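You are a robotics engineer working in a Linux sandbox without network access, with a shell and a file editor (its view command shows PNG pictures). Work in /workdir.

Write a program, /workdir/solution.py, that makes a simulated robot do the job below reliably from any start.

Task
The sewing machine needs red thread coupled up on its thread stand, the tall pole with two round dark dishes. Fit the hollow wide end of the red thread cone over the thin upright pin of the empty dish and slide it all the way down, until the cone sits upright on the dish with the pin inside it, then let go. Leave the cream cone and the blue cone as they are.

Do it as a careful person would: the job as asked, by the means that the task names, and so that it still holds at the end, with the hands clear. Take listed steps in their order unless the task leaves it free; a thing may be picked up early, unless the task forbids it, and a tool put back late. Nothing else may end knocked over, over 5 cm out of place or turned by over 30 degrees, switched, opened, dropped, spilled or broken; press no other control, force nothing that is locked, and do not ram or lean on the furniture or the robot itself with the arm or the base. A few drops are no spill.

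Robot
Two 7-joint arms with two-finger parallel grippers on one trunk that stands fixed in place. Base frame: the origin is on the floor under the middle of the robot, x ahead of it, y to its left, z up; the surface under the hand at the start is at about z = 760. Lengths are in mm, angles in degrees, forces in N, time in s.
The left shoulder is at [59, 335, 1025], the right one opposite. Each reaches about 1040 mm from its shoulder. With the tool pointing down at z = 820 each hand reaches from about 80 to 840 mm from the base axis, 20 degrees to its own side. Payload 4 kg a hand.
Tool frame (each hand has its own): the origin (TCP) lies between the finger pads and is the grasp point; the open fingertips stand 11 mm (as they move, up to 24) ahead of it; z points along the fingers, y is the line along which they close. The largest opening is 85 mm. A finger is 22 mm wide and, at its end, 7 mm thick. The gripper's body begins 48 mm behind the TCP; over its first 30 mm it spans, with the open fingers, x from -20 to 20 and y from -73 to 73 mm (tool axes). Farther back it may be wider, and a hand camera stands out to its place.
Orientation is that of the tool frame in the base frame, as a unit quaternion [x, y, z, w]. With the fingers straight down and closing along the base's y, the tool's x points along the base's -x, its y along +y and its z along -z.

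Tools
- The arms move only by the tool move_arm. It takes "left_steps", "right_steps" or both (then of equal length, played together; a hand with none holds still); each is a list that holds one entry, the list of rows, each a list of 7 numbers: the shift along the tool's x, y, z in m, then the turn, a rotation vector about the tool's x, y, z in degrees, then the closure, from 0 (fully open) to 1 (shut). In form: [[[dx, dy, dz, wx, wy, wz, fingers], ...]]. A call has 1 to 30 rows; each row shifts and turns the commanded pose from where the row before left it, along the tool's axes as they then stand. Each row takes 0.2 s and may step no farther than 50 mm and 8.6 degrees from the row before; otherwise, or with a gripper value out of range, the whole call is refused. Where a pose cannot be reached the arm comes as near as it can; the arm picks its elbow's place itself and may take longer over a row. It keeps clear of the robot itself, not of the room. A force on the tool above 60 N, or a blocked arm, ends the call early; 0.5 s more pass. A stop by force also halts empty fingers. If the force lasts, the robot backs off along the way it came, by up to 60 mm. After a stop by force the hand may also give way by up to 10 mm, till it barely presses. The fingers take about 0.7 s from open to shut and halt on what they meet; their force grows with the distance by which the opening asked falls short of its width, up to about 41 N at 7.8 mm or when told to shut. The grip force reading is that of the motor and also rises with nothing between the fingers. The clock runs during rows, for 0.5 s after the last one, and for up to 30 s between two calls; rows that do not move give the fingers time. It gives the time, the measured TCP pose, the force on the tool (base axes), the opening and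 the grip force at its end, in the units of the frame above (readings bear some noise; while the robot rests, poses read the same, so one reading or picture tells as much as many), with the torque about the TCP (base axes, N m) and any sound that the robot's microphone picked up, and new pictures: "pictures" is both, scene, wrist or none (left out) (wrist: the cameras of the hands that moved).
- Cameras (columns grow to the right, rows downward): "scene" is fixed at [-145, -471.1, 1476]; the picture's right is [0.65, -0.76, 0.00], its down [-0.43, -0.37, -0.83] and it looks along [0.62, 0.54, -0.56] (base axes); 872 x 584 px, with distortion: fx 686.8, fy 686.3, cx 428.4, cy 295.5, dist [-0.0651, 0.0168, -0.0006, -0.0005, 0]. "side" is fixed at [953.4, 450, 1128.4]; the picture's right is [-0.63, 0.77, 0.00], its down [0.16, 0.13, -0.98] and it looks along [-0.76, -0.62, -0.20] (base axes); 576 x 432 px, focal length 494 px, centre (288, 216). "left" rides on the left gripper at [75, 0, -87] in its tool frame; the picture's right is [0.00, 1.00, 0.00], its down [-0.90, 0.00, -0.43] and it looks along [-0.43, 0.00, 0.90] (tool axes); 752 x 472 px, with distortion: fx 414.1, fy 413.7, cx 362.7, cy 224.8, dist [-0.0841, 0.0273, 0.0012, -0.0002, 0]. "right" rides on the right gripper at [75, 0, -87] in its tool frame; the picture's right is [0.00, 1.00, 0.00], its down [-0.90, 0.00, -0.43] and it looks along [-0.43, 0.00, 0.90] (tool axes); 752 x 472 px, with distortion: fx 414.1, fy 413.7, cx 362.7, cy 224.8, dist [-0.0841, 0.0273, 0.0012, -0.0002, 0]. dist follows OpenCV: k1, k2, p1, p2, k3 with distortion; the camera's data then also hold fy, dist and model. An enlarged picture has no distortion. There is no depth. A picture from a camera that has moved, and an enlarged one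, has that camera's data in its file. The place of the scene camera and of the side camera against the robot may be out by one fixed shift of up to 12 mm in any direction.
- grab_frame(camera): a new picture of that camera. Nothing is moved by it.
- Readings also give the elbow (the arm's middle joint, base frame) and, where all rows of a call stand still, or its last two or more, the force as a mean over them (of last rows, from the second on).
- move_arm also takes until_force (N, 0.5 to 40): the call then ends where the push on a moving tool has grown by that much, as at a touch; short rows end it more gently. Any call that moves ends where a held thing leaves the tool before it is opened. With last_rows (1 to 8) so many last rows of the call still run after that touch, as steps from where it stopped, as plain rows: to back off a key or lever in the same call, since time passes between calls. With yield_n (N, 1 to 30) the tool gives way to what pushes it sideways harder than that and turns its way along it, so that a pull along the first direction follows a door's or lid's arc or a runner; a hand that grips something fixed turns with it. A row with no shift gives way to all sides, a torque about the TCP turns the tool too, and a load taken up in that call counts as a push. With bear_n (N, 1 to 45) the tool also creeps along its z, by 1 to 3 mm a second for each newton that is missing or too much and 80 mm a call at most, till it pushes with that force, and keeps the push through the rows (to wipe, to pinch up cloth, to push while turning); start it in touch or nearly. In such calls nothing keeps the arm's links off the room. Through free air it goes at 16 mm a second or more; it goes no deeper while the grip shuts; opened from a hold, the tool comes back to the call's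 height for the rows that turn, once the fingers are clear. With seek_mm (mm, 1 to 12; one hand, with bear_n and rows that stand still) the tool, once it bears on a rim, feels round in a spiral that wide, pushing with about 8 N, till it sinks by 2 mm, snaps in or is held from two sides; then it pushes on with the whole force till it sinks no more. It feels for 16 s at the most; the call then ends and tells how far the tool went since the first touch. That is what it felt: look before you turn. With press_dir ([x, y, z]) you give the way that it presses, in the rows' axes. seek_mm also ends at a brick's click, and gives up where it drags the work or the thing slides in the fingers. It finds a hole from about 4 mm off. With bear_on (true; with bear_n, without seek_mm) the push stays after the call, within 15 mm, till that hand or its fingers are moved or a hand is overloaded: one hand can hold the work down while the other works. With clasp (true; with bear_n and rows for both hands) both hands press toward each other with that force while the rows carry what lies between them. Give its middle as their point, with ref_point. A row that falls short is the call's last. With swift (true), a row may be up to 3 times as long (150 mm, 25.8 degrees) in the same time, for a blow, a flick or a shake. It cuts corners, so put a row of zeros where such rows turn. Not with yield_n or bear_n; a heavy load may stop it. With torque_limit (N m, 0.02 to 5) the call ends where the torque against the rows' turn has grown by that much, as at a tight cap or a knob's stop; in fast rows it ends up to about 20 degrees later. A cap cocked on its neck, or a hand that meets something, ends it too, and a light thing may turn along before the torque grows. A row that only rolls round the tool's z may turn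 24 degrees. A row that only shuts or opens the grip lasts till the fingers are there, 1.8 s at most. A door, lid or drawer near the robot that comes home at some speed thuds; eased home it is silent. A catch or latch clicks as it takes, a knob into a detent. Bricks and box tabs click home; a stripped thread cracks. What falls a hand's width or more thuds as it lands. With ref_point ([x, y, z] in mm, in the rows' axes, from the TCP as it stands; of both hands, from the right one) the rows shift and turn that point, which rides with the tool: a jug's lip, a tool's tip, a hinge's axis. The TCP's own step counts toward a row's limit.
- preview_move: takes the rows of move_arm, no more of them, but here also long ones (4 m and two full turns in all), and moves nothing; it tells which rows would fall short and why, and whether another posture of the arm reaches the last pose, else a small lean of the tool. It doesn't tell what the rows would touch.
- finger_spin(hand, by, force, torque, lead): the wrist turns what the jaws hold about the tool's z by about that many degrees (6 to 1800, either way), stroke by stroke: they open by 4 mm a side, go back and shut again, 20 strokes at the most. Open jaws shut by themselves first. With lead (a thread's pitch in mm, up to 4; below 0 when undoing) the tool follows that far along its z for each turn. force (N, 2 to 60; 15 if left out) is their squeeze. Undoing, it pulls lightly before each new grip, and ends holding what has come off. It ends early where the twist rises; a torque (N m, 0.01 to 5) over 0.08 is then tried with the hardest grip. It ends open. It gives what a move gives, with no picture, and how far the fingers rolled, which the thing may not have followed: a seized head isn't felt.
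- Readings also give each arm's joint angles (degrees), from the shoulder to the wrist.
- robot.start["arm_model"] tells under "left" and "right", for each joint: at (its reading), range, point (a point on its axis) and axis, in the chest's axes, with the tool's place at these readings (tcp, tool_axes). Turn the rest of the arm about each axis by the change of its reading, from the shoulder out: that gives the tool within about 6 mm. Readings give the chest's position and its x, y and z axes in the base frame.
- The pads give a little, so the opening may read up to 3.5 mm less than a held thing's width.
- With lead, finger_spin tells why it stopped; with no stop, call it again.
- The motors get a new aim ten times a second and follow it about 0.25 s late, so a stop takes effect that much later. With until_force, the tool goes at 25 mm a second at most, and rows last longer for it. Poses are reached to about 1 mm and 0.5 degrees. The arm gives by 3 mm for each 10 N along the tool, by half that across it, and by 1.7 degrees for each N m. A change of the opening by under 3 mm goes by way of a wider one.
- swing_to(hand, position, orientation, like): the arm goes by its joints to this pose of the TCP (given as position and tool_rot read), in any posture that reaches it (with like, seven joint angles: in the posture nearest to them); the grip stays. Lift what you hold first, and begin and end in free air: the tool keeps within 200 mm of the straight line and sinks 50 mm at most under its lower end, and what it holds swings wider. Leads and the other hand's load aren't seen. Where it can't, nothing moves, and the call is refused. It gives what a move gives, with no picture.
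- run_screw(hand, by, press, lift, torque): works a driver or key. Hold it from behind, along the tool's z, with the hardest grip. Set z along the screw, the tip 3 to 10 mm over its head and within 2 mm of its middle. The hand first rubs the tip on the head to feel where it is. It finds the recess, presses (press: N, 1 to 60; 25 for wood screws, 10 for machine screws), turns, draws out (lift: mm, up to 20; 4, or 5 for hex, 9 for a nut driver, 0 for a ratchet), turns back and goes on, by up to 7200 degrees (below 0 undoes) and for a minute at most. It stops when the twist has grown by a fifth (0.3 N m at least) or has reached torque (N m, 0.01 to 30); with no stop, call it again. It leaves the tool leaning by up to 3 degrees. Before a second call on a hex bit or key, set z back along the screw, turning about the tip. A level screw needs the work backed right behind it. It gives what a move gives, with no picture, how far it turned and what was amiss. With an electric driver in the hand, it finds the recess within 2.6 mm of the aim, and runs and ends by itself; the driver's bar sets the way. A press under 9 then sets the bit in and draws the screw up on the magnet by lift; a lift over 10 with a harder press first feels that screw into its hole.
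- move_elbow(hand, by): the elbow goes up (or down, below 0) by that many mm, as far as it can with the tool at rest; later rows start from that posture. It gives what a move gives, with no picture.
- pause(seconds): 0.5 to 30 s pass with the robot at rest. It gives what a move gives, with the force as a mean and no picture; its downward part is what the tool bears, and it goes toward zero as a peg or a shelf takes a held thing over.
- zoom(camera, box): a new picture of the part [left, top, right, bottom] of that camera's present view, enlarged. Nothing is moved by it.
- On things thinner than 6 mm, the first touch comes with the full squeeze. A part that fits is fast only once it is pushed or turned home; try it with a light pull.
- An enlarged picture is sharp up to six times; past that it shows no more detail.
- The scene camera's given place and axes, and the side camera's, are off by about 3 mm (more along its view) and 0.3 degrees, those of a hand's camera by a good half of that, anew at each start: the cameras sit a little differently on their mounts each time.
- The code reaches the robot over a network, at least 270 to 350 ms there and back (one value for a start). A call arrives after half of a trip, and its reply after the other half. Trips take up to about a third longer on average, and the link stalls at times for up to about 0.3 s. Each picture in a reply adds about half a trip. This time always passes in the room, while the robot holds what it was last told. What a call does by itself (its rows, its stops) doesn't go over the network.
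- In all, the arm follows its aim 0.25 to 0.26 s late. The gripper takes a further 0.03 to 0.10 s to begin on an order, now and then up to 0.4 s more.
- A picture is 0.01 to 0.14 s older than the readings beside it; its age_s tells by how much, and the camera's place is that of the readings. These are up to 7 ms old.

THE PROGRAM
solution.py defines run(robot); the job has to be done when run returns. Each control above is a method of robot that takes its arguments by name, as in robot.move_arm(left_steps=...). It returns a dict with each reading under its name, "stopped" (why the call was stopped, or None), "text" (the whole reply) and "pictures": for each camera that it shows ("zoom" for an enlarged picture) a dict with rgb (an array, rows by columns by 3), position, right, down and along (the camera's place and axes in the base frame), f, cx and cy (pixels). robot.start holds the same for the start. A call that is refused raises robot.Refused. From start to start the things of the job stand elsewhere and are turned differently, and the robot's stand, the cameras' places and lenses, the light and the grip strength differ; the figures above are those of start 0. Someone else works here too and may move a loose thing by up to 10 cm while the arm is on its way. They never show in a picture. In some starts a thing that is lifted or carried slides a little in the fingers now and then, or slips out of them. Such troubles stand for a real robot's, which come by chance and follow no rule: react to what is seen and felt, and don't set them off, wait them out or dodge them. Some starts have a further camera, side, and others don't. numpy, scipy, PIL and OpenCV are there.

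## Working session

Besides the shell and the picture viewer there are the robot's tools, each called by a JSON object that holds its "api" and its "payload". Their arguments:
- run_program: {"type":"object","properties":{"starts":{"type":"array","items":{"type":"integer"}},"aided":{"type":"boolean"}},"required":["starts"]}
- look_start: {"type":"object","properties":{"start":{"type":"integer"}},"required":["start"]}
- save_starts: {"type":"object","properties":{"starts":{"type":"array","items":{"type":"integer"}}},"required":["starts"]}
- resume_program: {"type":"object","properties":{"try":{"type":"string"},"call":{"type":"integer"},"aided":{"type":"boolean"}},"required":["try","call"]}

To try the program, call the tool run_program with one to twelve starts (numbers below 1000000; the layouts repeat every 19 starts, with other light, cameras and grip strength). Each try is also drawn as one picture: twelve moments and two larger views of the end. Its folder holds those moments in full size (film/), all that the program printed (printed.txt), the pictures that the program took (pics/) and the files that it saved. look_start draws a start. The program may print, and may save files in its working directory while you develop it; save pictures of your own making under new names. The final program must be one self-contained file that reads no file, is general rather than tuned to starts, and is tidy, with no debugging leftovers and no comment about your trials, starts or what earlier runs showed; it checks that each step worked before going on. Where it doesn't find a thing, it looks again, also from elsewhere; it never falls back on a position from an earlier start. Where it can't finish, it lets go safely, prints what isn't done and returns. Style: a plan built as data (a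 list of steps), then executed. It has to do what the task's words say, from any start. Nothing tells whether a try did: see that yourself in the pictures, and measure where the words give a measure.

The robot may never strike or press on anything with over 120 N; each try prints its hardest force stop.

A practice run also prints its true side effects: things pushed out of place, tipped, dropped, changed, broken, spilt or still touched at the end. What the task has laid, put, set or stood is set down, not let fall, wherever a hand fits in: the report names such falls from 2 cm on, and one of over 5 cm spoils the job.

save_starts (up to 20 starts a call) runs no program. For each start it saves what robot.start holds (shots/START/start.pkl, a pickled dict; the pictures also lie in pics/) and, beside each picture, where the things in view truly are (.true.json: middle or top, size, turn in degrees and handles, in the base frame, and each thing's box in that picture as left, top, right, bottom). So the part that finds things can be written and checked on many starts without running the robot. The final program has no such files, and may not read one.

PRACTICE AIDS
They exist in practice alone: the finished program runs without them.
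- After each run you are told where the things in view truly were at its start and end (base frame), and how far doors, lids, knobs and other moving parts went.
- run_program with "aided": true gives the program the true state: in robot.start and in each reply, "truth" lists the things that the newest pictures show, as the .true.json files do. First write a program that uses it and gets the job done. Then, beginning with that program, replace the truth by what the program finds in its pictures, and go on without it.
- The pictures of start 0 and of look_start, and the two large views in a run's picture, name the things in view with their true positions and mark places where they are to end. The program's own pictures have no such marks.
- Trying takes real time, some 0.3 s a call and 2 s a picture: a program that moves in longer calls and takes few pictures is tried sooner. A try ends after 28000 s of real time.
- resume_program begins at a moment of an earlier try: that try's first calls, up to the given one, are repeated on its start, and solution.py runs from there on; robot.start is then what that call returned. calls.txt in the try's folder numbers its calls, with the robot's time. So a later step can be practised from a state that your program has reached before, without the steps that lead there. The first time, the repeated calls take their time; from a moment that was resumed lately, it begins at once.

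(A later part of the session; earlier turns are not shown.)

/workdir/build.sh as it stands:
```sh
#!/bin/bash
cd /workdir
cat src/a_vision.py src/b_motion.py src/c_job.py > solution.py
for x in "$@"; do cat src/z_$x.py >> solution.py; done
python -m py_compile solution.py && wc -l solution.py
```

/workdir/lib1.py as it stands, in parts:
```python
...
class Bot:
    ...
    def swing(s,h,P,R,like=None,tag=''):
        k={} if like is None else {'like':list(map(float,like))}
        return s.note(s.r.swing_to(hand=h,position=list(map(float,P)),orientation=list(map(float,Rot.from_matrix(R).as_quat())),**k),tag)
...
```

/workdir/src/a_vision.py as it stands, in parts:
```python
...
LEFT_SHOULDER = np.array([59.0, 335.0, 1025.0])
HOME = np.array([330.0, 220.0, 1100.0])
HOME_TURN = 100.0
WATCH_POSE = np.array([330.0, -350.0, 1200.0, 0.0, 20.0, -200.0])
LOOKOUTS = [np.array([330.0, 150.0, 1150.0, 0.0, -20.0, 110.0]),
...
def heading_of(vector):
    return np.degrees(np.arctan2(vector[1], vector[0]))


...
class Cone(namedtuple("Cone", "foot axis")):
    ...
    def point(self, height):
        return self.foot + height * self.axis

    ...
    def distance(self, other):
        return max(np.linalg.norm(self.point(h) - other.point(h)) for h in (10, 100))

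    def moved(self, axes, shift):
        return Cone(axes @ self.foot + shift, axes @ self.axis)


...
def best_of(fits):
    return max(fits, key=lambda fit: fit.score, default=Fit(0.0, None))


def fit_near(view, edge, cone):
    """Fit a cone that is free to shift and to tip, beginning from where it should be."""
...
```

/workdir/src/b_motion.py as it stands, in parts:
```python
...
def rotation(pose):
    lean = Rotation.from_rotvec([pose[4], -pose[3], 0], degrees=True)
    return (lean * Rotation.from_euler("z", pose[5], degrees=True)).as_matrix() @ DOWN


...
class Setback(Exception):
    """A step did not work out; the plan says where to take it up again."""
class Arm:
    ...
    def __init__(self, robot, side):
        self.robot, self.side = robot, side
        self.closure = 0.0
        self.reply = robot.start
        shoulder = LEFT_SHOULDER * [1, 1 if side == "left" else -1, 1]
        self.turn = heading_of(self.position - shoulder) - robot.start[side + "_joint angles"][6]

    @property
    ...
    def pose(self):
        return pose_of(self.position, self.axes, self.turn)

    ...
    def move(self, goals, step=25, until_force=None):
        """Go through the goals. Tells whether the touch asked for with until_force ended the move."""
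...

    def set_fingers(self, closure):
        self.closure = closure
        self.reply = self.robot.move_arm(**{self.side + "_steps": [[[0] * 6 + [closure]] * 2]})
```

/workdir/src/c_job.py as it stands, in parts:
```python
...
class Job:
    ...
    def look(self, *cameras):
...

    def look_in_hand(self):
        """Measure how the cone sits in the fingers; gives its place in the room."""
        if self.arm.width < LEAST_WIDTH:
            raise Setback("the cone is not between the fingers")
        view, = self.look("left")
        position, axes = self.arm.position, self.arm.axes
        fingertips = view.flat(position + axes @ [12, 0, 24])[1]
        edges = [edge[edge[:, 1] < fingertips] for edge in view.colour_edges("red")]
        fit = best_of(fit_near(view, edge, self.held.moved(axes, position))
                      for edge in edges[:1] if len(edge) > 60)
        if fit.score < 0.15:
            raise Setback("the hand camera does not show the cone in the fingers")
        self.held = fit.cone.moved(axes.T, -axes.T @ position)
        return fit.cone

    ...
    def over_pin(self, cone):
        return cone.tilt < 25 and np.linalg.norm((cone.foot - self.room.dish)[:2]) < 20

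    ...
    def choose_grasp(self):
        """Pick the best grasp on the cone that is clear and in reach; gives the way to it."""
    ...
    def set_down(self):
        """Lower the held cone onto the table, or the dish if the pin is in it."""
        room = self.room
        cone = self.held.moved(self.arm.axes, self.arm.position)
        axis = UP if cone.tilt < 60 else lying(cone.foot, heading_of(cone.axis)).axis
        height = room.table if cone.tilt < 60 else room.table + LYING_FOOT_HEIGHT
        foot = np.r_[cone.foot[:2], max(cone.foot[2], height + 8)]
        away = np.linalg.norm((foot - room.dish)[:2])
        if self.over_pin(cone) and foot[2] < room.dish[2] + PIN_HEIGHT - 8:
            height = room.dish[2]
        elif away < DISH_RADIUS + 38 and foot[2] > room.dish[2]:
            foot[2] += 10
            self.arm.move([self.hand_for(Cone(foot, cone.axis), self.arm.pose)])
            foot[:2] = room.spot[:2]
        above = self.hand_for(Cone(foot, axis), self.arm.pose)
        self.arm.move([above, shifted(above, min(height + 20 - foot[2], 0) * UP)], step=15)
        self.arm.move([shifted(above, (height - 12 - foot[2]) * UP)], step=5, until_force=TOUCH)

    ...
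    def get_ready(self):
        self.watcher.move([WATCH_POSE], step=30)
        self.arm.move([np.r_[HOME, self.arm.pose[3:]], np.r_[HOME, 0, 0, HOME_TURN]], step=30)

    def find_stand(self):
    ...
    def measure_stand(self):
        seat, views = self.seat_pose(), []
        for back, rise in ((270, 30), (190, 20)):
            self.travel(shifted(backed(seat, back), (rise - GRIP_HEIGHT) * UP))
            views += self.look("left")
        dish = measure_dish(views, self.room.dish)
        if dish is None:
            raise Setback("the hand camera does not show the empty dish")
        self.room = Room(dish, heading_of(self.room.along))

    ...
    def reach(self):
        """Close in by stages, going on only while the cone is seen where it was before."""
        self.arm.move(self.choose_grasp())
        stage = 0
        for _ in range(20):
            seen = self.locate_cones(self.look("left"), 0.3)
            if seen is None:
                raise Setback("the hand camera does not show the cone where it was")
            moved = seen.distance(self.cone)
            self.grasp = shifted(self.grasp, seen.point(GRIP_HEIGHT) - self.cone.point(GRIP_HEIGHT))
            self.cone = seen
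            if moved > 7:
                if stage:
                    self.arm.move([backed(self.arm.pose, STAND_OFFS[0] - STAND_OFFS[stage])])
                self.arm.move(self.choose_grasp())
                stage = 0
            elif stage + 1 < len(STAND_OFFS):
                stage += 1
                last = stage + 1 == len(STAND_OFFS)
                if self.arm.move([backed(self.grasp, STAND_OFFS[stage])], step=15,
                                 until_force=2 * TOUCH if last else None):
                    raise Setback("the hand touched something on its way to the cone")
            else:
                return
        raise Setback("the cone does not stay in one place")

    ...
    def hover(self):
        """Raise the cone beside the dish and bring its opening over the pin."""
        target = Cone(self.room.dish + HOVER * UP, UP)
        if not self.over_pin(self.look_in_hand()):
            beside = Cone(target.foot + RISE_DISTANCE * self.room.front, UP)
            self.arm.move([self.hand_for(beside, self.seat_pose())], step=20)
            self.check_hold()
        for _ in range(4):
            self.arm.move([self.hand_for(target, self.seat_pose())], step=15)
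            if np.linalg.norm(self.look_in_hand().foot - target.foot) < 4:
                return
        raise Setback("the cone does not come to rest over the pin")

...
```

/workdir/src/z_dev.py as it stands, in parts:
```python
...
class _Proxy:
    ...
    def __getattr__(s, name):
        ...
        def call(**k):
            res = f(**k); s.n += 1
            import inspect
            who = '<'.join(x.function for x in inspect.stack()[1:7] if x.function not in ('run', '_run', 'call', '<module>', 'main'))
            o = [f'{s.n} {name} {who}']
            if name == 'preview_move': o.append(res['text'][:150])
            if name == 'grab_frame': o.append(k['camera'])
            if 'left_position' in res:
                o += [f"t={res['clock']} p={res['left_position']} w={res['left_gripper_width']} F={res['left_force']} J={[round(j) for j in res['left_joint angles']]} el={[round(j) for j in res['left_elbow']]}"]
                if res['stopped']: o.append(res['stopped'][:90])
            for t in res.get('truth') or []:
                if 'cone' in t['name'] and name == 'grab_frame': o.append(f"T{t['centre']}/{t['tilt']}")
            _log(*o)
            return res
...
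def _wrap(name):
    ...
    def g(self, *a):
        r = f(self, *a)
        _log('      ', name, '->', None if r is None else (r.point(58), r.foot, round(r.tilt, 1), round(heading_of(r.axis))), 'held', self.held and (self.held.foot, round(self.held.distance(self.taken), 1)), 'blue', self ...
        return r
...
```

{"api": "run_program", "payload": {"starts": [2,10], "aided": true}}

```text
start 2: the program ran to its end; ended at 65 s after 41 calls; force stops 0; side effects: none; picture: runs/008_start2/film.png
truly, at the start (base frame, mm): thread cone middle [385.0, -105.0, 818.0], turned -15.0 degrees; right thread stand dish top [580.0, 160.0, 824.0], turned 90.0 degrees; thread cone middle [395.0, -250.0, 818.0], turned 90.0 degrees; thread cone middle [580.0, 40.0, 882.0], turned 90.0 degrees; test swatch middle [560.0, -120.0, 760.0]; pocket facing middle [565.0, -270.0, 760.0]; flat screwdriver middle [638.0, 100.0, 772.0], turned 92.0 degrees
truly, at the end (base frame, mm): thread cone middle [581.0, 160.0, 882.0], turned 19.0 degrees; right thread stand dish top [580.0, 160.0, 824.0], turned 90.0 degrees; thread cone middle [580.0, 40.0, 882.0], turned 90.0 degrees; full bobbin middle [703.0, 200.0, 768.0], turned 90.0 degrees; empty bobbin middle [703.0, 168.0, 768.0], turned 90.0 degrees; flat screwdriver middle [638.0, 100.0, 772.0], turned 92.0 degrees; bobbin tray middle [720.0, 200.0, 768.0], turned 94.0 degrees; empty bobbin middle [737.0, 232.0, 768.0], turned 90.0 degrees; full bobbin middle [737.0, 200.0, 768.0], turned 90.0 degrees; full bobbin middle [737.0, 168.0, 768.0], turned 90.0 degrees; marking chalk middle [838.0, 228.0, 763.0], turned 140.0 degrees; thread cone middle [395.0, -250.0, 818.0], turned 90.0 degrees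; lint brush middle [856.0, 59.0, 764.0], turned 165.0 degrees; test swatch middle [560.0, -120.0, 760.0]
truly, parts that move: handwheel turns from 0 (shut) to 360 (open) degrees: 0 at the start, 0 to 0 on the way, 0 at the end
Done: the red cone sits upright on the dish with the pin inside it.

start 10: the program ran to its end; ended at 65 s after 41 calls; force stops 0; side effects: none; picture: runs/008_start10/film.png
truly, at the start (base frame, mm): thread cone middle [287.0, -146.0, 818.0], turned -45.0 degrees; right thread stand dish top [530.0, 110.0, 824.0], turned 90.0 degrees; thread cone middle [530.0, -10.0, 882.0], turned 90.0 degrees; thread cone middle [345.0, -300.0, 818.0], turned 90.0 degrees; flat screwdriver middle [588.0, 50.0, 772.0], turned 92.0 degrees; full bobbin middle [653.0, 150.0, 768.0], turned 90.0 degrees; empty bobbin middle [653.0, 118.0, 768.0], turned 90.0 degrees; bobbin tray middle [670.0, 150.0, 768.0], turned 94.0 degrees; test swatch middle [510.0, -170.0, 760.0]; full bobbin middle [687.0, 150.0, 768.0], turned 90.0 degrees; empty bobbin middle [687.0, 182.0, 768.0], turned 90.0 degrees; pocket facing middle [515.0, -320.0, 760.0]; full bobbin middle [687.0, 118.0, 768.0], turned 90.0 degrees
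truly, at the end (base frame, mm): thread cone middle [532.0, 109.0, 882.0], turned -6.0 degrees; right thread stand dish top [530.0, 110.0, 824.0], turned 90.0 degrees; thread cone middle [530.0, -10.0, 882.0], turned 90.0 degrees; full bobbin middle [653.0, 150.0, 768.0], turned 90.0 degrees; empty bobbin middle [653.0, 118.0, 768.0], turned 90.0 degrees; bobbin tray middle [670.0, 150.0, 768.0], turned 94.0 degrees; empty bobbin middle [687.0, 182.0, 768.0], turned 90.0 degrees; flat screwdriver middle [588.0, 50.0, 772.0], turned 92.0 degrees; full bobbin middle [687.0, 150.0, 768.0], turned 90.0 degrees; full bobbin middle [687.0, 118.0, 768.0], turned 90.0 degrees; marking chalk middle [788.0, 178.0, 763.0], turned 140.0 degrees; thread cone middle [345.0, -300.0, 818.0], turned 90.0 degrees; lint brush middle [806.0, 9.0, 764.0], turned 165.0 degrees
truly, parts that move: handwheel turns from 0 (shut) to 360 (open) degrees: 0 at the start, 0 to 0 on the way, 0 at the end
Done: the red cone sits upright on the dish with the pin inside it.
```

```bash
cd /workdir && cut -c1-230 runs/008_start10/log.txt
```

```text
1 move_arm move<get_ready<_run_code t=2.8 p=[429.0, 166.1, 1091.3] w=85.2 F=[-0.1, 0.2, 0.7] J=[-3, 16, -37, 83, 9, 84, 147] el=[170, 346, 1432]
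2 move_arm move<get_ready<_run_code t=9.7 p=[329.6, 220.0, 1101.3] w=85.2 F=[0.0, -0.5, 0.4] J=[-17, -2, -36, 98, -2, 84, -17] el=[37, 330, 1442]
3 move_arm move<get_ready<_run_code t=13.5 p=[330.6, 220.3, 1098.8] w=85.2 F=[0.2, -0.1, 0.8] J=[-18, -2, -38, 98, -1, 83, -119] el=[39, 333, 1446]
4 preview_move can_reach<route<travel<measure_stand every row is in reach
5 move_arm move<travel<measure_stand t=17.3 p=[463.1, 292.1, 1046.9] w=85.2 F=[-0.4, -0.2, 0.8] J=[-40, 15, -16, 107, -44, 70, -65] el=[141, 403, 1431]
6 grab_frame look<measure_stand<_run_code left T[287.0, -146.0, 818.0]/0 T[530.0, -10.0, 882.0]/0 T[345.0, -300.0, 818.0]/0
7 preview_move can_reach<route<travel<measure_stand every row is in reach
8 move_arm move<travel<measure_stand t=19.7 p=[479.5, 236.1, 977.9] w=85.2 F=[-0.3, 0.0, -0.2] J=[-33, 21, -19, 115, -50, 54, -60] el=[184, 422, 1419]
9 grab_frame look<measure_stand<_run_code left T[287.0, -146.0, 818.0]/0 T[530.0, -10.0, 882.0]/0 T[345.0, -300.0, 818.0]/0
10 grab_frame look<find_cone<_run_code left T[287.0, -146.0, 818.0]/0 T[530.0, -10.0, 882.0]/0 T[345.0, -300.0, 818.0]/0
11 grab_frame look<find_cone<_run_code right T[287.0, -146.0, 818.0]/0 T[530.0, -10.0, 882.0]/0 T[345.0, -300.0, 818.0]/0
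12 grab_frame look<find_cone<_run_code scene T[287.0, -146.0, 818.0]/0 T[530.0, -10.0, 882.0]/0 T[345.0, -300.0, 818.0]/0
       locate_cones -> (array([ 287.8, -139.1,  819.4]), array([ 287.8, -139.1,  761.4]), np.float64(0.0), 0) held None blue [ 342.6 -312.1  756.2] dish [530.  113.3 826.1]
13 preview_move can_reach<route<choose_grasp<reach every row is in reach
14 move_arm move<reach<_run_code t=27.7 p=[323.6, -38.8, 936.6] w=85.2 F=[-0.1, -0.5, 0.0] J=[0, 30, -36, 116, -47, 38, -63] el=[272, 336, 1390]
15 grab_frame look<reach<_run_code left T[287.0, -146.0, 818.0]/0 T[530.0, -10.0, 882.0]/0 T[345.0, -300.0, 818.0]/0
       locate_cones -> (array([ 288.9, -143.1,  818.7]), array([ 288.9, -143.1,  760.7]), np.float64(0.0), 0) held None blue [ 346.7 -309.2  756.3] dish [530.  113.3 826.1]
16 move_arm move<reach<_run_code t=30.2 p=[312.2, -72.3, 900.8] w=85.2 F=[-0.2, 0.3, -0.3] J=[5, 37, -37, 117, -50, 30, -61] el=[308, 318, 1363]
17 grab_frame look<reach<_run_code left T[287.0, -146.0, 818.0]/0 T[530.0, -10.0, 882.0]/0 T[345.0, -300.0, 818.0]/0
       locate_cones -> (array([ 288.9, -142.7,  819.2]), array([ 288.9, -142.7,  761.2]), np.float64(0.0), 0) held None blue [ 346.9 -308.5  757.1] dish [530.  113.3 826.1]
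18 move_arm move<reach<_run_code t=32.3 p=[304.9, -100.0, 875.4] w=85.2 F=[-0.4, 0.3, -0.1] J=[8, 42, -39, 116, -53, 22, -58] el=[337, 299, 1340]
19 grab_frame look<reach<_run_code left T[287.0, -146.0, 818.0]/0 T[345.0, -300.0, 818.0]/0 T[530.0, -10.0, 882.0]/0
       locate_cones -> (array([ 288.7, -142.7,  819.5]), array([ 288.7, -142.7,  761.5]), np.float64(0.0), 0) held None blue [ 346.9 -304.9  759.3] dish [530.  113.3 826.1]
20 move_arm move<reach<_run_code t=36.5 p=[288.6, -142.2, 830.1] w=85.2 F=[0.1, -0.2, 0.2] J=[13, 52, -43, 114, -57, 11, -53] el=[381, 266, 1289]
21 grab_frame look<reach<_run_code left T[287.0, -146.0, 818.0]/0 T[345.0, -300.0, 818.0]/0 T[530.0, -10.0, 882.0]/0
       locate_cones -> (array([ 288.7, -143.1,  818.8]), array([ 288.7, -143.1,  760.8]), np.float64(0.0), 0) held None blue [ 346.9 -304.9  759.3] dish [530.  113.3 826.1]
22 move_arm set_fingers<grip<_run_code t=39.4 p=[288.8, -141.9, 830.2] w=49.4 F=[0.1, 0.0, 0.2] J=[12, 52, -43, 115, -57, 11, -53] el=[381, 266, 1289]
23 move_arm move<carry<_run_code t=40.8 p=[289.2, -141.9, 850.7] w=49.4 F=[0.3, 0.4, -0.7] J=[14, 47, -41, 114, -56, 15, -56] el=[361, 262, 1312]
24 grab_frame look<look_in_hand<g<check_hold<carry left T[288.0, -146.0, 838.0]/0 T[345.0, -300.0, 818.0]/0 T[530.0, -10.0, 882.0]/0
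       look_in_hand -> (array([ 290.1, -142.2,  840.1]), array([ 290.3, -143.3,  782.1]), np.float64(1.1), 101) held (array([47.8,  1.5, 49.2]), np.float64(1.8)) blue [ 346.9 -304.9  759.3] dish [530.  113.3 826.1]
25 preview_move can_reach<route<travel<carry every row is in reach
26 move_arm move<travel<carry t=43.5 p=[326.7, -57.1, 850.1] w=49.4 F=[0.2, 0.8, -1.8] J=[-4, 47, -50, 124, -62, 7, -50] el=[364, 358, 1313]
27 move_arm move<travel<carry t=45.3 p=[366.5, 29.4, 850.1] w=49.4 F=[0.1, 0.3, -2.1] J=[-24, 51, -59, 131, -62, 0, -46] el=[352, 465, 1292]
28 move_arm move<travel<carry t=47.1 p=[405.2, 114.0, 850.9] w=49.4 F=[-0.1, 0.4, -0.3] J=[-39, 51, -58, 133, -60, 2, -44] el=[307, 540, 1295]
29 grab_frame look<look_in_hand<g<check_hold<carry left T[406.0, 110.0, 838.0]/0 T[530.0, -10.0, 882.0]/0 T[345.0, -300.0, 818.0]/0
       look_in_hand -> (array([405.9, 113.8, 839.6]), array([405.8, 113.3, 781.6]), np.float64(0.5), 81) held (array([48.3,  0.6, 49.6]), np.float64(1.6)) blue [ 346.9 -304.9  759.3] dish [530.  113.3 826.1]
30 grab_frame look<look_in_hand<g<hover left T[406.0, 110.0, 838.0]/0 T[530.0, -10.0, 882.0]/0 T[345.0, -300.0, 818.0]/0
       look_in_hand -> (array([405.9, 113.8, 839.5]), array([405.8, 113.3, 781.5]), np.float64(0.5), 84) held (array([48.4,  0.6, 49.7]), np.float64(1.7)) blue [ 346.9 -304.9  759.3] dish [530.  113.3 826.1]
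31 move_arm move<hover<_run_code t=50.6 p=[444.0, 111.1, 986.3] w=49.4 F=[0.6, 0.6, 0.1] J=[-32, 18, -43, 122, -52, 34, -75] el=[163, 403, 1425]
32 grab_frame look<look_in_hand<g<check_hold<hover left T[446.0, 107.0, 974.0]/1 T[530.0, -10.0, 882.0]/0 T[345.0, -300.0, 818.0]/0
       look_in_hand -> (array([444.9, 111.4, 975.2]), array([444.9, 111.5, 917.2]), np.float64(0.2), -89) held (array([48.1,  0.9, 49.5]), np.float64(1.6)) blue [ 346.9 -304.9  759.3] dish [530.  113.3 826.1]
33 move_arm move<hover<_run_code t=53.2 p=[528.2, 111.9, 985.8] w=49.4 F=[0.6, -0.4, -0.3] J=[-24, 27, -37, 108, -42, 36, -84] el=[226, 415, 1401]
34 grab_frame look<look_in_hand<g<hover left T[530.0, 108.0, 974.0]/1 T[530.0, -10.0, 882.0]/0 T[345.0, -300.0, 818.0]/0
       look_in_hand -> (array([528.9, 113.4, 976.1]), array([528.6, 112.7, 918.1]), np.float64(0.7), 61) held (array([47.6,  0.7, 48.2]), np.float64(2.6)) blue [ 346.9 -304.9  759.3] dish [530.  113.3 826.1]
35 move_arm move<lower<_run_code t=58.7 p=[530.1, 112.3, 894.7] w=49.4 F=[-0.3, 1.0, 1.2] J=[-26, 40, -41, 114, -47, 20, -70] el=[297, 453, 1350] stopped in row 20 (left hand): the force on the tool changed by as much as was asked
36 grab_frame look<look_in_hand<g<lower left T[532.0, 108.0, 882.0]/1 T[530.0, -10.0, 882.0]/0 T[345.0, -300.0, 818.0]/0
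       look_in_hand -> (array([530.4, 112.3, 883.8]), array([531. , 112.8, 825.8]), np.float64(0.7), -141) held (array([48.3,  0.4, 49.2]), np.float64(1.2)) blue [ 346.9 -304.9  759.3] dish [530.  113.3 826.1]
37 move_arm set_fingers<let_go<_run_code t=60.9 p=[530.1, 112.3, 894.7] w=85.3 F=[-0.5, 0.0, -0.2] J=[-26, 40, -41, 114, -47, 20, -70] el=[297, 453, 1350]
38 move_arm move<let_go<_run_code t=63.3 p=[493.3, 209.7, 1002.0] w=85.3 F=[0.4, 0.6, 0.2] J=[-42, 22, -37, 112, -42, 48, -74] el=[174, 437, 1416]
39 preview_move can_reach<route<travel<check_seat every row is in reach
40 move_arm move<travel<check_seat t=64.6 p=[494.2, 213.0, 1000.5] w=85.3 F=[0.8, -0.7, -0.5] J=[-42, 23, -37, 112, -42, 48, -73] el=[176, 441, 1416]
41 grab_frame look<check_seat<_run_code left T[532.0, 109.0, 882.0]/0 T[530.0, -10.0, 882.0]/0 T[345.0, -300.0, 818.0]/0
```

View /workdir/runs/008_start10/film.png

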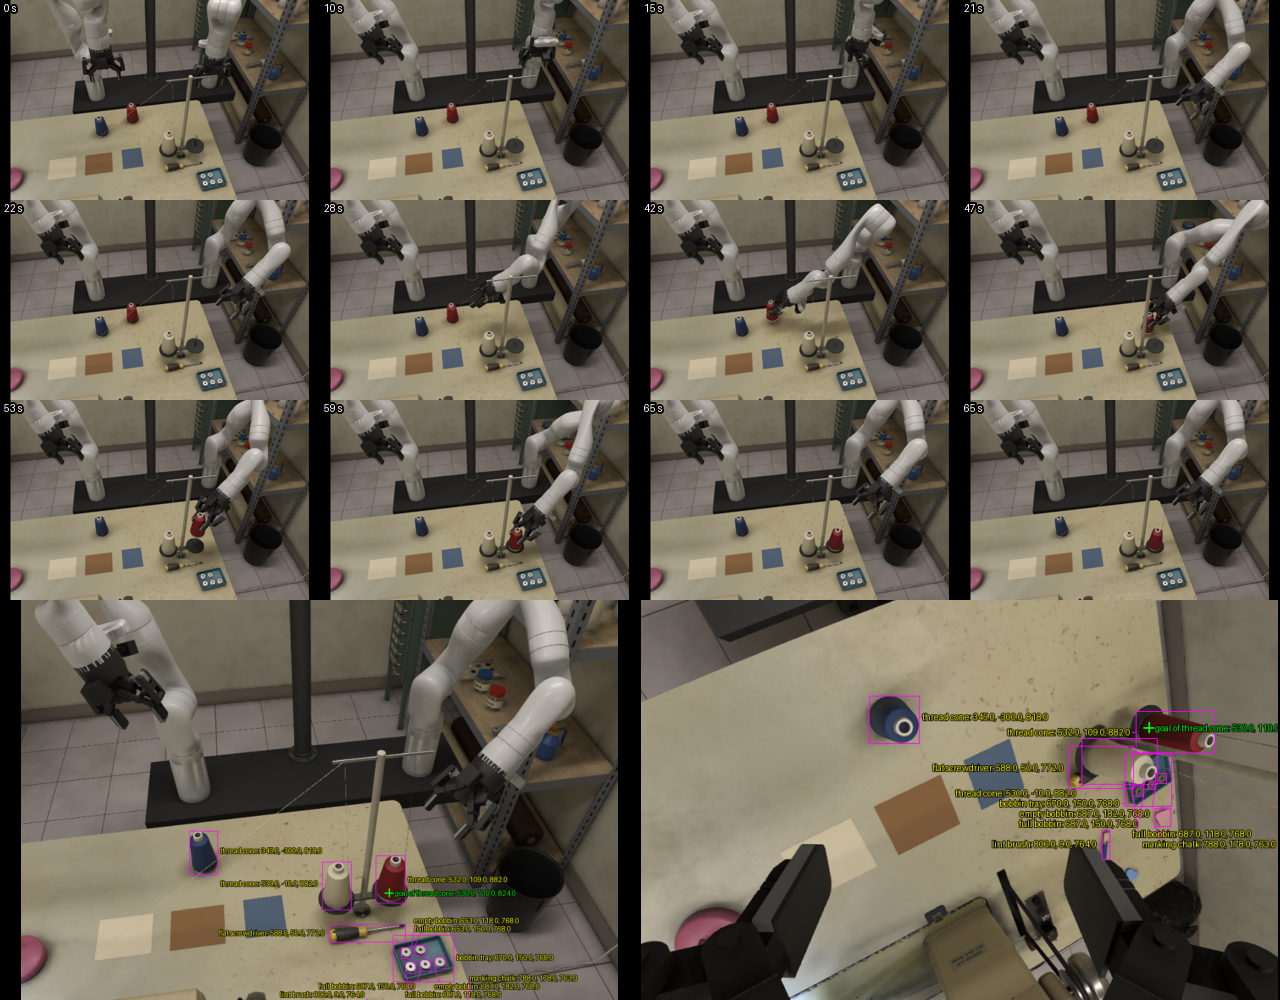

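```bash
cd /workdir && python - <<'EOF'
s=open('src/b_motion.py').read()
s=s.replace('''    def set_fingers(self, closure):''','''    def raise_elbow(self):
        """Keep the elbow over the arm, where it does not stand out to the side."""
        self.reply = self.robot.move_elbow(hand=self.side, by=100)

    def set_fingers(self, closure):''')
open('src/b_motion.py','w').write(s)
s=open('src/c_job.py').read()
s=s.replace('''            views += self.look("left")
''','''            self.arm.raise_elbow()
            views += self.look("left")
''')
s=s.replace('''        self.arm.move(self.choose_grasp())
        stage = 0
        for''','''        self.arm.move(self.choose_grasp())
        self.arm.raise_elbow()
        stage = 0
        for''')
open('src/c_job.py','w').write(s)
s=open('src/z_dev.py').read()
s=s.replace("'<module>', 'main'","'<module>', 'main', '_run_code', 'g', 'look'")
s=s.replace("""            if name == 'grab_frame': o.append(k['camera'])""","""            if name == 'grab_frame': o.append(k['camera'])
            if name == 'move_elbow': o.append(res['text'].split('\\n')[0][:80])""")
s=s.replace("""                if 'cone' in t['name'] and name == 'grab_frame': o.append""","""                if 'cone' in t['name'] and name == 'grab_frame' and t['yaw'] != 90: o.append""")
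s=s.replace("(r.point(58), r.foot, round(r.tilt, 1), round(heading_of(r.axis)))","f'{r.point(58)} tilt {r.tilt:.1f} hd {heading_of(r.axis):.0f}'")
s=s.replace("(self.held.foot, round(self.held.distance(self.taken), 1))","f'{self.held.foot} off {self.held.distance(self.taken):.1f}'")
open('src/z_dev.py','w').write(s)
EOF
./build.sh dev
```

```text
923 solution.py
```

{"api": "run_program", "payload": {"starts": [10,0,7], "aided": true}}

```text
start 10: the program ran to its end; ended at 78 s after 49 calls; force stops 0; side effects: none; picture: runs/009_start10/film.png
truly, at the start (base frame, mm): thread cone middle [287.0, -146.0, 818.0], turned -45.0 degrees; right thread stand dish top [530.0, 110.0, 824.0], turned 90.0 degrees; thread cone middle [530.0, -10.0, 882.0], turned 90.0 degrees; thread cone middle [345.0, -300.0, 818.0], turned 90.0 degrees; flat screwdriver middle [588.0, 50.0, 772.0], turned 92.0 degrees; full bobbin middle [653.0, 150.0, 768.0], turned 90.0 degrees; empty bobbin middle [653.0, 118.0, 768.0], turned 90.0 degrees; bobbin tray middle [670.0, 150.0, 768.0], turned 94.0 degrees; test swatch middle [510.0, -170.0, 760.0]; full bobbin middle [687.0, 150.0, 768.0], turned 90.0 degrees; empty bobbin middle [687.0, 182.0, 768.0], turned 90.0 degrees; pocket facing middle [515.0, -320.0, 760.0]; full bobbin middle [687.0, 118.0, 768.0], turned 90.0 degrees
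truly, at the end (base frame, mm): thread cone middle [530.0, 109.0, 882.0], turned -18.0 degrees; right thread stand dish top [530.0, 110.0, 824.0], turned 90.0 degrees; thread cone middle [530.0, -10.0, 882.0], turned 90.0 degrees; full bobbin middle [653.0, 150.0, 768.0], turned 90.0 degrees; empty bobbin middle [653.0, 118.0, 768.0], turned 90.0 degrees; bobbin tray middle [670.0, 150.0, 768.0], turned 94.0 degrees; empty bobbin middle [687.0, 182.0, 768.0], turned 90.0 degrees; flat screwdriver middle [588.0, 50.0, 772.0], turned 92.0 degrees; full bobbin middle [687.0, 150.0, 768.0], turned 90.0 degrees; full bobbin middle [687.0, 118.0, 768.0], turned 90.0 degrees; marking chalk middle [788.0, 178.0, 763.0], turned 140.0 degrees; thread cone middle [345.0, -300.0, 818.0], turned 90.0 degrees; lint brush middle [806.0, 9.0, 764.0], turned 165.0 degrees
truly, parts that move: handwheel turns from 0 (shut) to 360 (open) degrees: 0 at the start, 0 to 0 on the way, 0 at the end
Done: the red cone sits upright on the dish with the pin inside it.

start 0: the program ran to its end; ended at 107 s after 70 calls; force stops 0; side effects: none; picture: runs/009_start0/film.png
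truly, at the start (base frame, mm): thread cone middle [283.0, -139.0, 818.0], turned -78.0 degrees; right thread stand dish top [580.0, 110.0, 824.0], turned 90.0 degrees; thread cone middle [580.0, -10.0, 882.0], turned 90.0 degrees; thread cone middle [395.0, -300.0, 818.0], turned 90.0 degrees; flat screwdriver middle [638.0, 50.0, 772.0], turned 92.0 degrees; test swatch middle [560.0, -170.0, 760.0]; full bobbin middle [703.0, 150.0, 768.0], turned 90.0 degrees; empty bobbin middle [703.0, 118.0, 768.0], turned 90.0 degrees; pocket facing middle [565.0, -320.0, 760.0]; bobbin tray middle [720.0, 150.0, 768.0], turned 94.0 degrees
truly, at the end (base frame, mm): thread cone middle [581.0, 108.0, 882.0], turned -59.0 degrees; right thread stand dish top [580.0, 110.0, 824.0], turned 90.0 degrees; thread cone middle [580.0, -10.0, 882.0], turned 90.0 degrees; full bobbin middle [703.0, 150.0, 768.0], turned 90.0 degrees; empty bobbin middle [703.0, 118.0, 768.0], turned 90.0 degrees; bobbin tray middle [720.0, 150.0, 768.0], turned 94.0 degrees; flat screwdriver middle [638.0, 50.0, 772.0], turned 92.0 degrees; empty bobbin middle [737.0, 182.0, 768.0], turned 90.0 degrees; full bobbin middle [737.0, 150.0, 768.0], turned 90.0 degrees; full bobbin middle [737.0, 118.0, 768.0], turned 90.0 degrees; marking chalk middle [838.0, 178.0, 763.0], turned 140.0 degrees; thread cone middle [395.0, -300.0, 818.0], turned 90.0 degrees; lint brush middle [856.0, 9.0, 764.0], turned 165.0 degrees; test swatch middle [560.0, -170.0, 760.0]
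truly, parts that move: handwheel turns from 0 (shut) to 360 (open) degrees: 0 at the start, 0 to 0 on the way, 0 at the end
carry the cone to the stand: the left arm stopped in row 6 (left hand): the held thing left the tool
Done: the red cone sits upright on the dish with the pin inside it.

start 7: the program ran to its end; ended at 75 s after 45 calls; force stops 0; side effects: none; picture: runs/009_start7/film.png
truly, at the start (base frame, mm): thread cone middle [347.0, -264.0, 818.0], turned -90.0 degrees; right thread stand dish top [630.0, 60.0, 824.0], turned 90.0 degrees; thread cone middle [445.0, -350.0, 818.0], turned 90.0 degrees; thread cone middle [630.0, -60.0, 882.0], turned 90.0 degrees
truly, at the end (base frame, mm): thread cone middle [629.0, 60.0, 882.0], turned -51.0 degrees; right thread stand dish top [630.0, 60.0, 824.0], turned 90.0 degrees; thread cone middle [630.0, -60.0, 882.0], turned 90.0 degrees; full bobbin middle [753.0, 100.0, 768.0], turned 90.0 degrees; empty bobbin middle [753.0, 68.0, 768.0], turned 90.0 degrees; bobbin tray middle [770.0, 100.0, 768.0], turned 94.0 degrees; flat screwdriver middle [688.0, 0.0, 772.0], turned 92.0 degrees; empty bobbin middle [787.0, 132.0, 768.0], turned 90.0 degrees; full bobbin middle [787.0, 100.0, 768.0], turned 90.0 degrees; full bobbin middle [787.0, 68.0, 768.0], turned 90.0 degrees; marking chalk middle [888.0, 128.0, 763.0], turned 140.0 degrees; thread cone middle [445.0, -350.0, 818.0], turned 90.0 degrees; lint brush middle [906.0, -41.0, 764.0], turned 165.0 degrees; test swatch middle [610.0, -220.0, 760.0]
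truly, parts that move: table drawer slides from 0 (shut) to 220 (open) mm: 0 at the start, 0 to 0 on the way, 0 at the end; handwheel turns from 0 (shut) to 360 (open) degrees: 0 at the start, 0 to 0 on the way, 0 at the end
Done: the red cone sits upright on the dish with the pin inside it.
```

```bash
cd /workdir && cat > lg.sh <<'EOF'
#!/bin/bash
grep -v "every row is in reach" /workdir/runs/$1/log.txt | sed 's/move_arm //; s/grab_frame //; s/ blue \[.*//; s/held None//' | cut -c1-${2:-200}
EOF
chmod +x lg.sh; ./lg.sh 009_start0; echo; ./lg.sh 009_start10 | grep "el="
```

```text
1 move<get_ready t=2.3 p=[427.0, 170.0, 1103.7] w=85.1 F=[-0.2, -0.4, -0.1] J=[-13, 18, -51, 81, 14, 87, 143] el=[181, 368, 1426]
2 move<get_ready t=9.2 p=[330.3, 220.7, 1100.4] w=85.1 F=[0.3, 1.5, 0.6] J=[-40, -3, -58, 98, -3, 84, -14] el=[34, 319, 1446]
3 move<get_ready t=13.1 p=[330.6, 220.0, 1099.5] w=85.1 F=[-0.2, -0.6, -0.7] J=[-56, -5, -70, 98, -4, 84, -114] el=[28, 303, 1443]
5 move<travel<measure_stand t=17.0 p=[506.7, 287.8, 1043.7] w=85.1 F=[0.3, -0.1, -0.1] J=[-63, 29, -57, 102, -25, 55, -87] el=[142, 508, 1397]
6 move_elbow raise_elbow<measure_stand clock: 19.3 t=19.3 p=[506.7, 287.6, 1044.1] w=85.1 F=[0.8, -0.4, 0.2] J=[-40, 20, -22, 102, -43, 65, -71] el=[163, 428, 1422]
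7 measure_stand left T[283.0, -139.0, 818.0]/0
9 move<travel<measure_stand t=21.8 p=[526.3, 232.4, 978.1] w=85.1 F=[-0.5, -1.1, 0.0] J=[-33, 26, -24, 108, -47, 50, -68] el=[210, 436, 1405]
10 move_elbow raise_elbow<measure_stand clock: 23.5 t=23.5 p=[526.4, 232.9, 978.5] w=85.1 F=[0.0, -0.1, 0.0] J=[-20, 24, -6, 109, -54, 56, -61] el=[219, 393, 1408]
11 measure_stand left T[283.0, -139.0, 818.0]/0
12 find_cone left T[283.0, -139.0, 818.0]/0
13 find_cone right T[283.0, -139.0, 818.0]/0
14 find_cone scene T[283.0, -139.0, 818.0]/0
       locate_cones -> [ 284.  -129.6  819.2] tilt 0.0 hd 0 
16 move<reach t=32.9 p=[317.4, -27.9, 934.6] w=85.1 F=[0.1, 0.5, -0.1] J=[8, 27, -23, 118, -54, 44, -56] el=[245, 310, 1402]
17 move_elbow raise_elbow<reach clock: 34.5 t=34.5 p=[317.9, -27.6, 934.6] w=85.1 F=[0.2, -0.1, -0.3] J=[18, 25, -9, 119, -59, 49, -51] el=[230, 281, 1406]
18 reach left T[283.0, -139.0, 818.0]/0
       locate_cones -> [ 282.6 -135.2  818.9] tilt 0.0 hd 0 
19 move<reach t=36.8 p=[306.4, -65.6, 903.6] w=85.1 F=[-0.3, 0.3, 0.3] J=[21, 30, -12, 119, -66, 42, -47] el=[260, 257, 1386]
20 reach left T[343.0, -203.0, 818.0]/0
       locate_cones -> [ 342.2 -200.7  817.5] tilt 0.0 hd 0 
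21 move<reach t=38.6 p=[318.3, -34.9, 936.3] w=85.1 F=[0.1, 0.4, 0.0] J=[18, 26, -10, 118, -60, 49, -52] el=[233, 278, 1405]
23 move<reach t=40.7 p=[373.1, -100.9, 932.1] w=85.1 F=[-0.7, -0.8, -0.6] J=[24, 33, -9, 104, -58, 48, -61] el=[270, 244, 1381]
24 reach left T[343.0, -203.0, 818.0]/0
       locate_cones -> [ 341.7 -201.3  817. ] tilt 0.0 hd 0 
25 move<reach t=42.8 p=[363.0, -130.1, 901.7] w=85.1 F=[-0.4, -0.7, 1.0] J=[27, 37, -11, 105, -62, 42, -59] el=[285, 224, 1362]
26 reach left T[343.0, -203.0, 818.0]/0
       locate_cones -> [ 341.7 -200.5  817.9] tilt 0.0 hd 0 
27 move<reach t=45.0 p=[354.8, -156.2, 872.4] w=85.1 F=[-0.7, -1.1, -0.5] J=[29, 41, -13, 104, -66, 37, -56] el=[303, 198, 1344]
28 reach left T[343.0, -203.0, 818.0]/0
       locate_cones -> [ 341.8 -200.3  818. ] tilt 0.0 hd 0 
29 move<reach t=49.0 p=[342.4, -202.0, 829.5] w=85.1 F=[0.2, 0.4, -0.1] J=[33, 48, -16, 101, -71, 31, -52] el=[325, 164, 1310]
30 reach left T[343.0, -203.0, 818.0]/0
       locate_cones -> [ 341.8 -201.   817.9] tilt 0.0 hd 0 
31 set_fingers<grip t=51.8 p=[342.9, -202.3, 829.0] w=49.6 F=[-0.5, -0.6, -0.7] J=[33, 48, -16, 101, -70, 31, -52] el=[325, 164, 1305]
32 move<carry t=53.2 p=[343.3, -200.5, 848.9] w=49.6 F=[0.1, -0.2, -0.9] J=[33, 46, -14, 101, -68, 33, -55] el=[313, 171, 1321]
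33 look_in_hand<check_hold<carry left T[343.0, -201.0, 838.0]/0
       look_in_hand -> [ 342.6 -197.7  838.7] tilt 1.6 hd 100 held [49.1 -1.  47.2] off 3.9
35 move<travel<carry t=56.5 p=[378.9, -99.4, 848.4] w=0.1 F=[0.3, 0.2, -1.2] J=[22, 40, -14, 114, -79, 30, -43] el=[312, 233, 1352] stopped in row 6 (left hand): the held thing left the tool; the comm
   SETBACK the left arm stopped in row 6 (left hand): the held thing left the tool
36 move<let_go<make_safe t=59.0 p=[390.3, 5.2, 958.1] w=0.1 F=[-0.1, -0.1, 0.0] J=[13, 23, -6, 115, -58, 50, -59] el=[218, 299, 1416]
37 set_fingers<let_go<make_safe t=60.8 p=[390.2, 4.7, 957.8] w=85.0 F=[0.2, -0.5, 0.9] J=[13, 23, -6, 115, -58, 50, -59] el=[218, 299, 1416]
38 find_cone left T[356.0, -174.0, 818.0]/0
39 find_cone right T[356.0, -174.0, 818.0]/0
40 find_cone scene T[356.0, -174.0, 818.0]/0
       locate_cones -> [ 355.1 -172.5  816.4] tilt 0.0 hd 0 
42 move<reach t=67.2 p=[380.9, -70.9, 930.9] w=85.0 F=[-0.2, 0.6, -0.7] J=[20, 31, -10, 108, -58, 47, -59] el=[267, 259, 1388]
43 move_elbow raise_elbow<reach clock: 68.3 t=68.3 p=[381.1, -70.5, 931.2] w=85.0 F=[0.0, 0.1, 0.5] J=[20, 31, -10, 108, -58, 47, -59] el=[267, 259, 1388]
44 reach left T[356.0, -174.0, 818.0]/0
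       locate_cones -> [ 355.2 -172.2  817.2] tilt 0.0 hd 0 
45 move<reach t=70.6 p=[375.4, -100.5, 901.1] w=85.0 F=[-0.2, -1.0, 0.2] J=[22, 36, -12, 108, -63, 42, -56] el=[288, 243, 1368]
46 reach left T[356.0, -174.0, 818.0]/0
       locate_cones -> [ 355.3 -172.   817.6] tilt 0.0 hd 0 
47 move<reach t=72.8 p=[368.7, -127.1, 873.5] w=85.0 F=[0.7, -0.4, -0.1] J=[24, 40, -14, 107, -66, 37, -53] el=[308, 224, 1349]
48 reach left T[356.0, -174.0, 818.0]/0
       locate_cones -> [ 355.4 -172.   818. ] tilt 0.0 hd 0 
49 move<reach t=77.0 p=[354.9, -171.6, 827.2] w=85.0 F=[-1.0, 0.2, 0.5] J=[29, 47, -16, 104, -72, 30, -49] el=[328, 188, 1312]
50 reach left T[356.0, -174.0, 818.0]/0
       locate_cones -> [ 355.4 -172.3  818. ] tilt 0.0 hd 0 
51 set_fingers<grip t=79.8 p=[355.2, -171.5, 827.6] w=53.1 F=[0.4, 0.1, 0.5] J=[29, 47, -16, 104, -72, 30, -49] el=[328, 188, 1312]
52 move<carry t=81.2 p=[356.1, -171.8, 848.0] w=53.1 F=[1.3, -1.0, -0.9] J=[30, 44, -15, 104, -69, 32, -53] el=[316, 189, 1328]
53 look_in_hand<check_hold<carry left T[356.0, -175.0, 838.0]/0
       look_in_hand -> [ 355.3 -170.3  839.2] tilt 2.3 hd 83 held [46.  -0.9 48.4] off 3.7
55 move<travel<carry t=84.0 p=[386.6, -79.1, 848.9] w=53.1 F=[0.8, 0.1, -1.2] J=[18, 40, -16, 116, -79, 29, -41] el=[316, 252, 1348]
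56 move<travel<carry t=86.4 p=[420.6, 13.8, 847.0] w=51.4 F=[0.0, -0.1, -1.7] J=[7, 37, -14, 124, -87, 31, -30] el=[308, 306, 1360]
57 move<travel<carry t=88.2 p=[451.9, 106.6, 848.2] w=51.4 F=[0.6, 0.4, -2.0] J=[-5, 36, -10, 127, -88, 37, -25] el=[303, 358, 1365]
58 look_in_hand<check_hold<carry left T[452.0, 106.0, 837.0]/1
       look_in_hand -> [450.5 108.2 837.1] tilt 1.4 hd 158 held [49.6  0.3 48. ] off 3.2
59 look_in_hand<hover left T[452.0, 106.0, 837.0]/1
       look_in_hand -> [450.6 108.1 837.3] tilt 1.5 hd 155 held [49.4  0.4 48. ] off 3.1
60 move<hover t=91.9 p=[496.1, 106.9, 982.5] w=51.4 F=[0.1, -0.5, -1.8] J=[0, 19, -4, 115, -62, 44, -70] el=[195, 336, 1422]
61 look_in_hand<check_hold<hover left T[496.0, 107.0, 971.0]/1
       look_in_hand -> [494.5 109.  971.4] tilt 0.3 hd -109 held [50.   0.7 47.7] off 3.3
62 move<hover t=94.6 p=[580.6, 108.0, 984.2] w=51.4 F=[0.7, -0.1, -1.0] J=[1, 28, -2, 100, -57, 49, -77] el=[256, 332, 1399]
63 look_in_hand<hover left T[580.0, 108.0, 973.0]/1
       look_in_hand -> [578.8 110.6 973.4] tilt 0.4 hd 53 held [50.   0.2 47.5] off 3.9
64 move<lower t=100.2 p=[580.7, 108.0, 893.4] w=51.4 F=[-0.6, 0.8, 1.2] J=[-2, 37, -6, 105, -67, 40, -60] el=[312, 342, 1358] stopped in row 21 (left hand): the force on the tool changed by as much as
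65 look_in_hand<lower left T[581.0, 108.0, 882.0]/0
       look_in_hand -> [578.7 110.1 882.4] tilt 0.5 hd -96 held [50.2  0.6 47.4] off 3.6
66 set_fingers<let_go t=102.4 p=[580.7, 108.0, 893.5] w=85.4 F=[-0.1, 0.8, 0.1] J=[-2, 37, -6, 105, -67, 40, -60] el=[312, 342, 1358]
67 move<let_go t=104.9 p=[544.0, 207.0, 1001.3] w=85.4 F=[0.6, -0.4, 0.3] J=[-10, 23, 1, 104, -54, 59, -69] el=[221, 367, 1409]
69 move<travel<check_seat t=106.3 p=[539.5, 209.6, 997.7] w=85.4 F=[1.1, -0.5, 0.5] J=[-12, 23, 0, 106, -56, 58, -66] el=[220, 367, 1415]
70 check_seat left T[581.0, 108.0, 882.0]/0

1 move<get_ready t=2.8 p=[429.0, 166.1, 1091.3] w=85.2 F=[-0.1, 0.2, 0.7] J=[-3, 16, -37, 83, 9, 84, 147] el=[170, 346, 1432]
2 move<get_ready t=9.7 p=[329.5, 220.1, 1101.0] w=85.2 F=[0.1, -0.6, 0.5] J=[-17, -2, -36, 98, -2, 84, -17] el=[37, 330, 1442]
3 move<get_ready t=13.5 p=[331.0, 220.2, 1099.5] w=85.2 F=[0.2, -0.1, 0.8] J=[-19, -2, -38, 98, -1, 83, -120] el=[39, 333, 1446]
5 move<travel<measure_stand t=17.8 p=[461.9, 291.0, 1045.7] w=85.2 F=[0.1, 0.1, 0.2] J=[-40, 15, -16, 108, -44, 70, -64] el=[141, 404, 1431]
6 move_elbow raise_elbow<measure_stand clock: 18.9 t=18.9 p=[462.0, 291.1, 1045.8] w=85.2 F=[0.4, 0.0, -1.0] J=[-40, 15, -16, 108, -44, 70, -64] el=[141, 404, 1431]
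9 move<travel<measure_stand t=22.2 p=[480.3, 238.3, 978.6] w=85.2 F=[-0.1, 0.7, 0.2] J=[-33, 21, -19, 115, -50, 54, -60] el=[181, 419, 1418]
10 move_elbow raise_elbow<measure_stand clock: 23.3 t=23.3 p=[480.3, 238.1, 978.5] w=85.2 F=[0.6, 0.6, -0.3] J=[-33, 21, -19, 115, -50, 54, -60] el=[184, 415, 1416]
16 move<reach t=31.2 p=[322.2, -39.7, 935.1] w=85.2 F=[-0.6, -0.4, 0.3] J=[0, 31, -35, 116, -47, 39, -63] el=[273, 334, 1392]
17 move_elbow raise_elbow<reach clock: 33.2 t=33.2 p=[322.8, -39.0, 935.4] w=85.2 F=[0.1, -0.9, 0.1] J=[19, 26, -9, 117, -60, 49, -52] el=[239, 274, 1403]
19 move<reach t=35.5 p=[312.9, -71.6, 901.3] w=85.2 F=[0.5, 0.2, -0.2] J=[23, 31, -11, 117, -65, 42, -49] el=[264, 251, 1386]
21 move<reach t=38.5 p=[323.4, -42.7, 933.2] w=85.2 F=[0.2, -0.2, 0.8] J=[20, 27, -9, 116, -59, 49, -53] el=[240, 271, 1399]
23 move<reach t=40.6 p=[390.2, 8.8, 935.3] w=85.2 F=[0.5, 0.2, -0.3] J=[12, 26, -5, 116, -61, 50, -51] el=[243, 295, 1404]
25 move<reach t=43.6 p=[385.1, -25.3, 903.9] w=85.2 F=[0.7, -0.4, -0.2] J=[15, 31, -8, 116, -67, 44, -48] el=[270, 277, 1384]
27 move<reach t=45.6 p=[379.4, -52.9, 874.1] w=85.2 F=[0.1, 0.1, 0.9] J=[19, 36, -9, 116, -73, 40, -43] el=[292, 258, 1366]
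29 move<reach t=49.8 p=[370.4, -97.4, 828.0] w=85.2 F=[0.5, -0.6, 0.3] J=[22, 43, -13, 115, -84, 33, -34] el=[326, 225, 1332]
31 set_fingers<grip t=52.7 p=[371.2, -97.3, 828.5] w=52.2 F=[0.9, 0.1, 2.3] J=[22, 43, -13, 115, -84, 33, -34] el=[326, 226, 1334]
32 move<carry t=54.1 p=[371.2, -97.4, 849.0] w=52.2 F=[0.8, -0.1, -0.6] J=[23, 40, -12, 115, -81, 34, -39] el=[314, 230, 1346]
35 move<travel<carry t=57.2 p=[388.2, 7.5, 849.6] w=52.2 F=[0.4, 0.0, -0.3] J=[11, 36, -9, 127, -89, 36, -26] el=[300, 287, 1368]
36 move<travel<carry t=59.5 p=[404.0, 113.3, 850.0] w=52.2 F=[0.6, 0.0, -0.9] J=[-2, 33, -3, 134, -90, 41, -18] el=[292, 341, 1376]
39 move<hover t=63.5 p=[446.1, 111.9, 982.9] w=52.2 F=[-0.5, 0.1, -0.8] J=[2, 14, 0, 123, -65, 45, -64] el=[157, 330, 1432]
41 move<hover t=66.1 p=[527.7, 113.3, 982.9] w=52.2 F=[0.2, 0.4, -2.2] J=[2, 22, 1, 110, -62, 48, -68] el=[221, 331, 1415]
43 move<lower t=71.6 p=[528.7, 110.6, 893.0] w=52.2 F=[-0.4, 0.3, 0.7] J=[1, 32, -3, 115, -74, 40, -50] el=[286, 331, 1386] stopped in row 21 (left hand): the force on the tool changed by as much as w
45 set_fingers<let_go t=73.8 p=[528.7, 110.6, 893.0] w=85.0 F=[-0.3, 0.2, -0.1] J=[1, 32, -3, 115, -74, 40, -50] el=[286, 331, 1383]
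46 move<let_go t=76.3 p=[494.2, 208.2, 1001.5] w=85.0 F=[-0.9, 0.3, 0.3] J=[-8, 17, 5, 112, -55, 59, -63] el=[185, 354, 1427]
48 move<travel<check_seat t=77.7 p=[493.3, 213.4, 1000.0] w=85.0 F=[0.2, 0.6, -0.5] J=[-10, 18, 5, 113, -57, 61, -60] el=[191, 357, 1426]
```

```bash
cd /workdir && python - <<'EOF'
s=open('src/b_motion.py').read()
s=s.replace('''        shoulder = LEFT_SHOULDER * [1, 1 if side == "left" else -1, 1]
        self.turn = heading_of(self.position - shoulder) - robot.start[side + "_joint angles"][6]
''','''        self.turn = -180.0
''')
s=s.replace('''    def raise_elbow(self):''','''    def swing(self, pose, joints):
        """Go to a pose by the joints, in the posture nearest to the given one."""
        orientation = Rotation.from_matrix(rotation(pose)).as_quat()
        self.reply = self.robot.swing_to(hand=self.side, position=pose[:3].tolist(),
                                         orientation=orientation.tolist(), like=joints)
        self.turn = pose[5]
        if self.reply["stopped"]:
            raise Setback(f"the {self.side} arm {self.reply['stopped']}")

    def raise_elbow(self):''')
open('src/b_motion.py','w').write(s)
s=open('src/a_vision.py').read()
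s=s.replace('''HOME = np.array([330.0, 220.0, 1100.0])
HOME_TURN = 100.0
''','''HOME = np.array([320.0, 70.0, 1100.0])
READY_POSE = np.r_[HOME, 0.0, 0.0, 90.0]
READY_JOINTS = [45.0, 10.0, 0.0, 90.0, 0.0, 80.0, -135.0]
''')
open('src/a_vision.py','w').write(s)
s=open('src/c_job.py').read()
s=s.replace('''        self.arm.move([np.r_[HOME, self.arm.pose[3:]], np.r_[HOME, 0, 0, HOME_TURN]], step=30)
''','''        self.arm.move([np.r_[HOME, self.arm.pose[3:]]], step=30)
        self.arm.swing(READY_POSE, READY_JOINTS)
''')
s=s.replace('''            self.arm.raise_elbow()
            views += self.look("left")
''','''            views += self.look("left")
''')
s=s.replace('''        if not self.over_pin(self.look_in_hand()):''','''        if not self.over_pin(self.carried()):''')
s=s.replace('''        cone = self.held.moved(self.arm.axes, self.arm.position)
        axis''','''        cone = self.carried()
        axis''')
s=s.replace('''    def look_in_hand(self):''','''    def carried(self):
        """The held cone's place in the room."""
        return self.held.moved(self.arm.axes, self.arm.position)

    def look_in_hand(self):''')
s=s.replace('''        fit = best_of(fit_near(view, edge, self.held.moved(axes, position))
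                      for edge in edges[:1] if len(edge) > 60)''','''        fit = best_of(fit_near(view, edge, self.carried()) for edge in edges[:1] if len(edge) > 60)''')
open('src/c_job.py','w').write(s)
EOF
./build.sh dev
```

```text
935 solution.py
```

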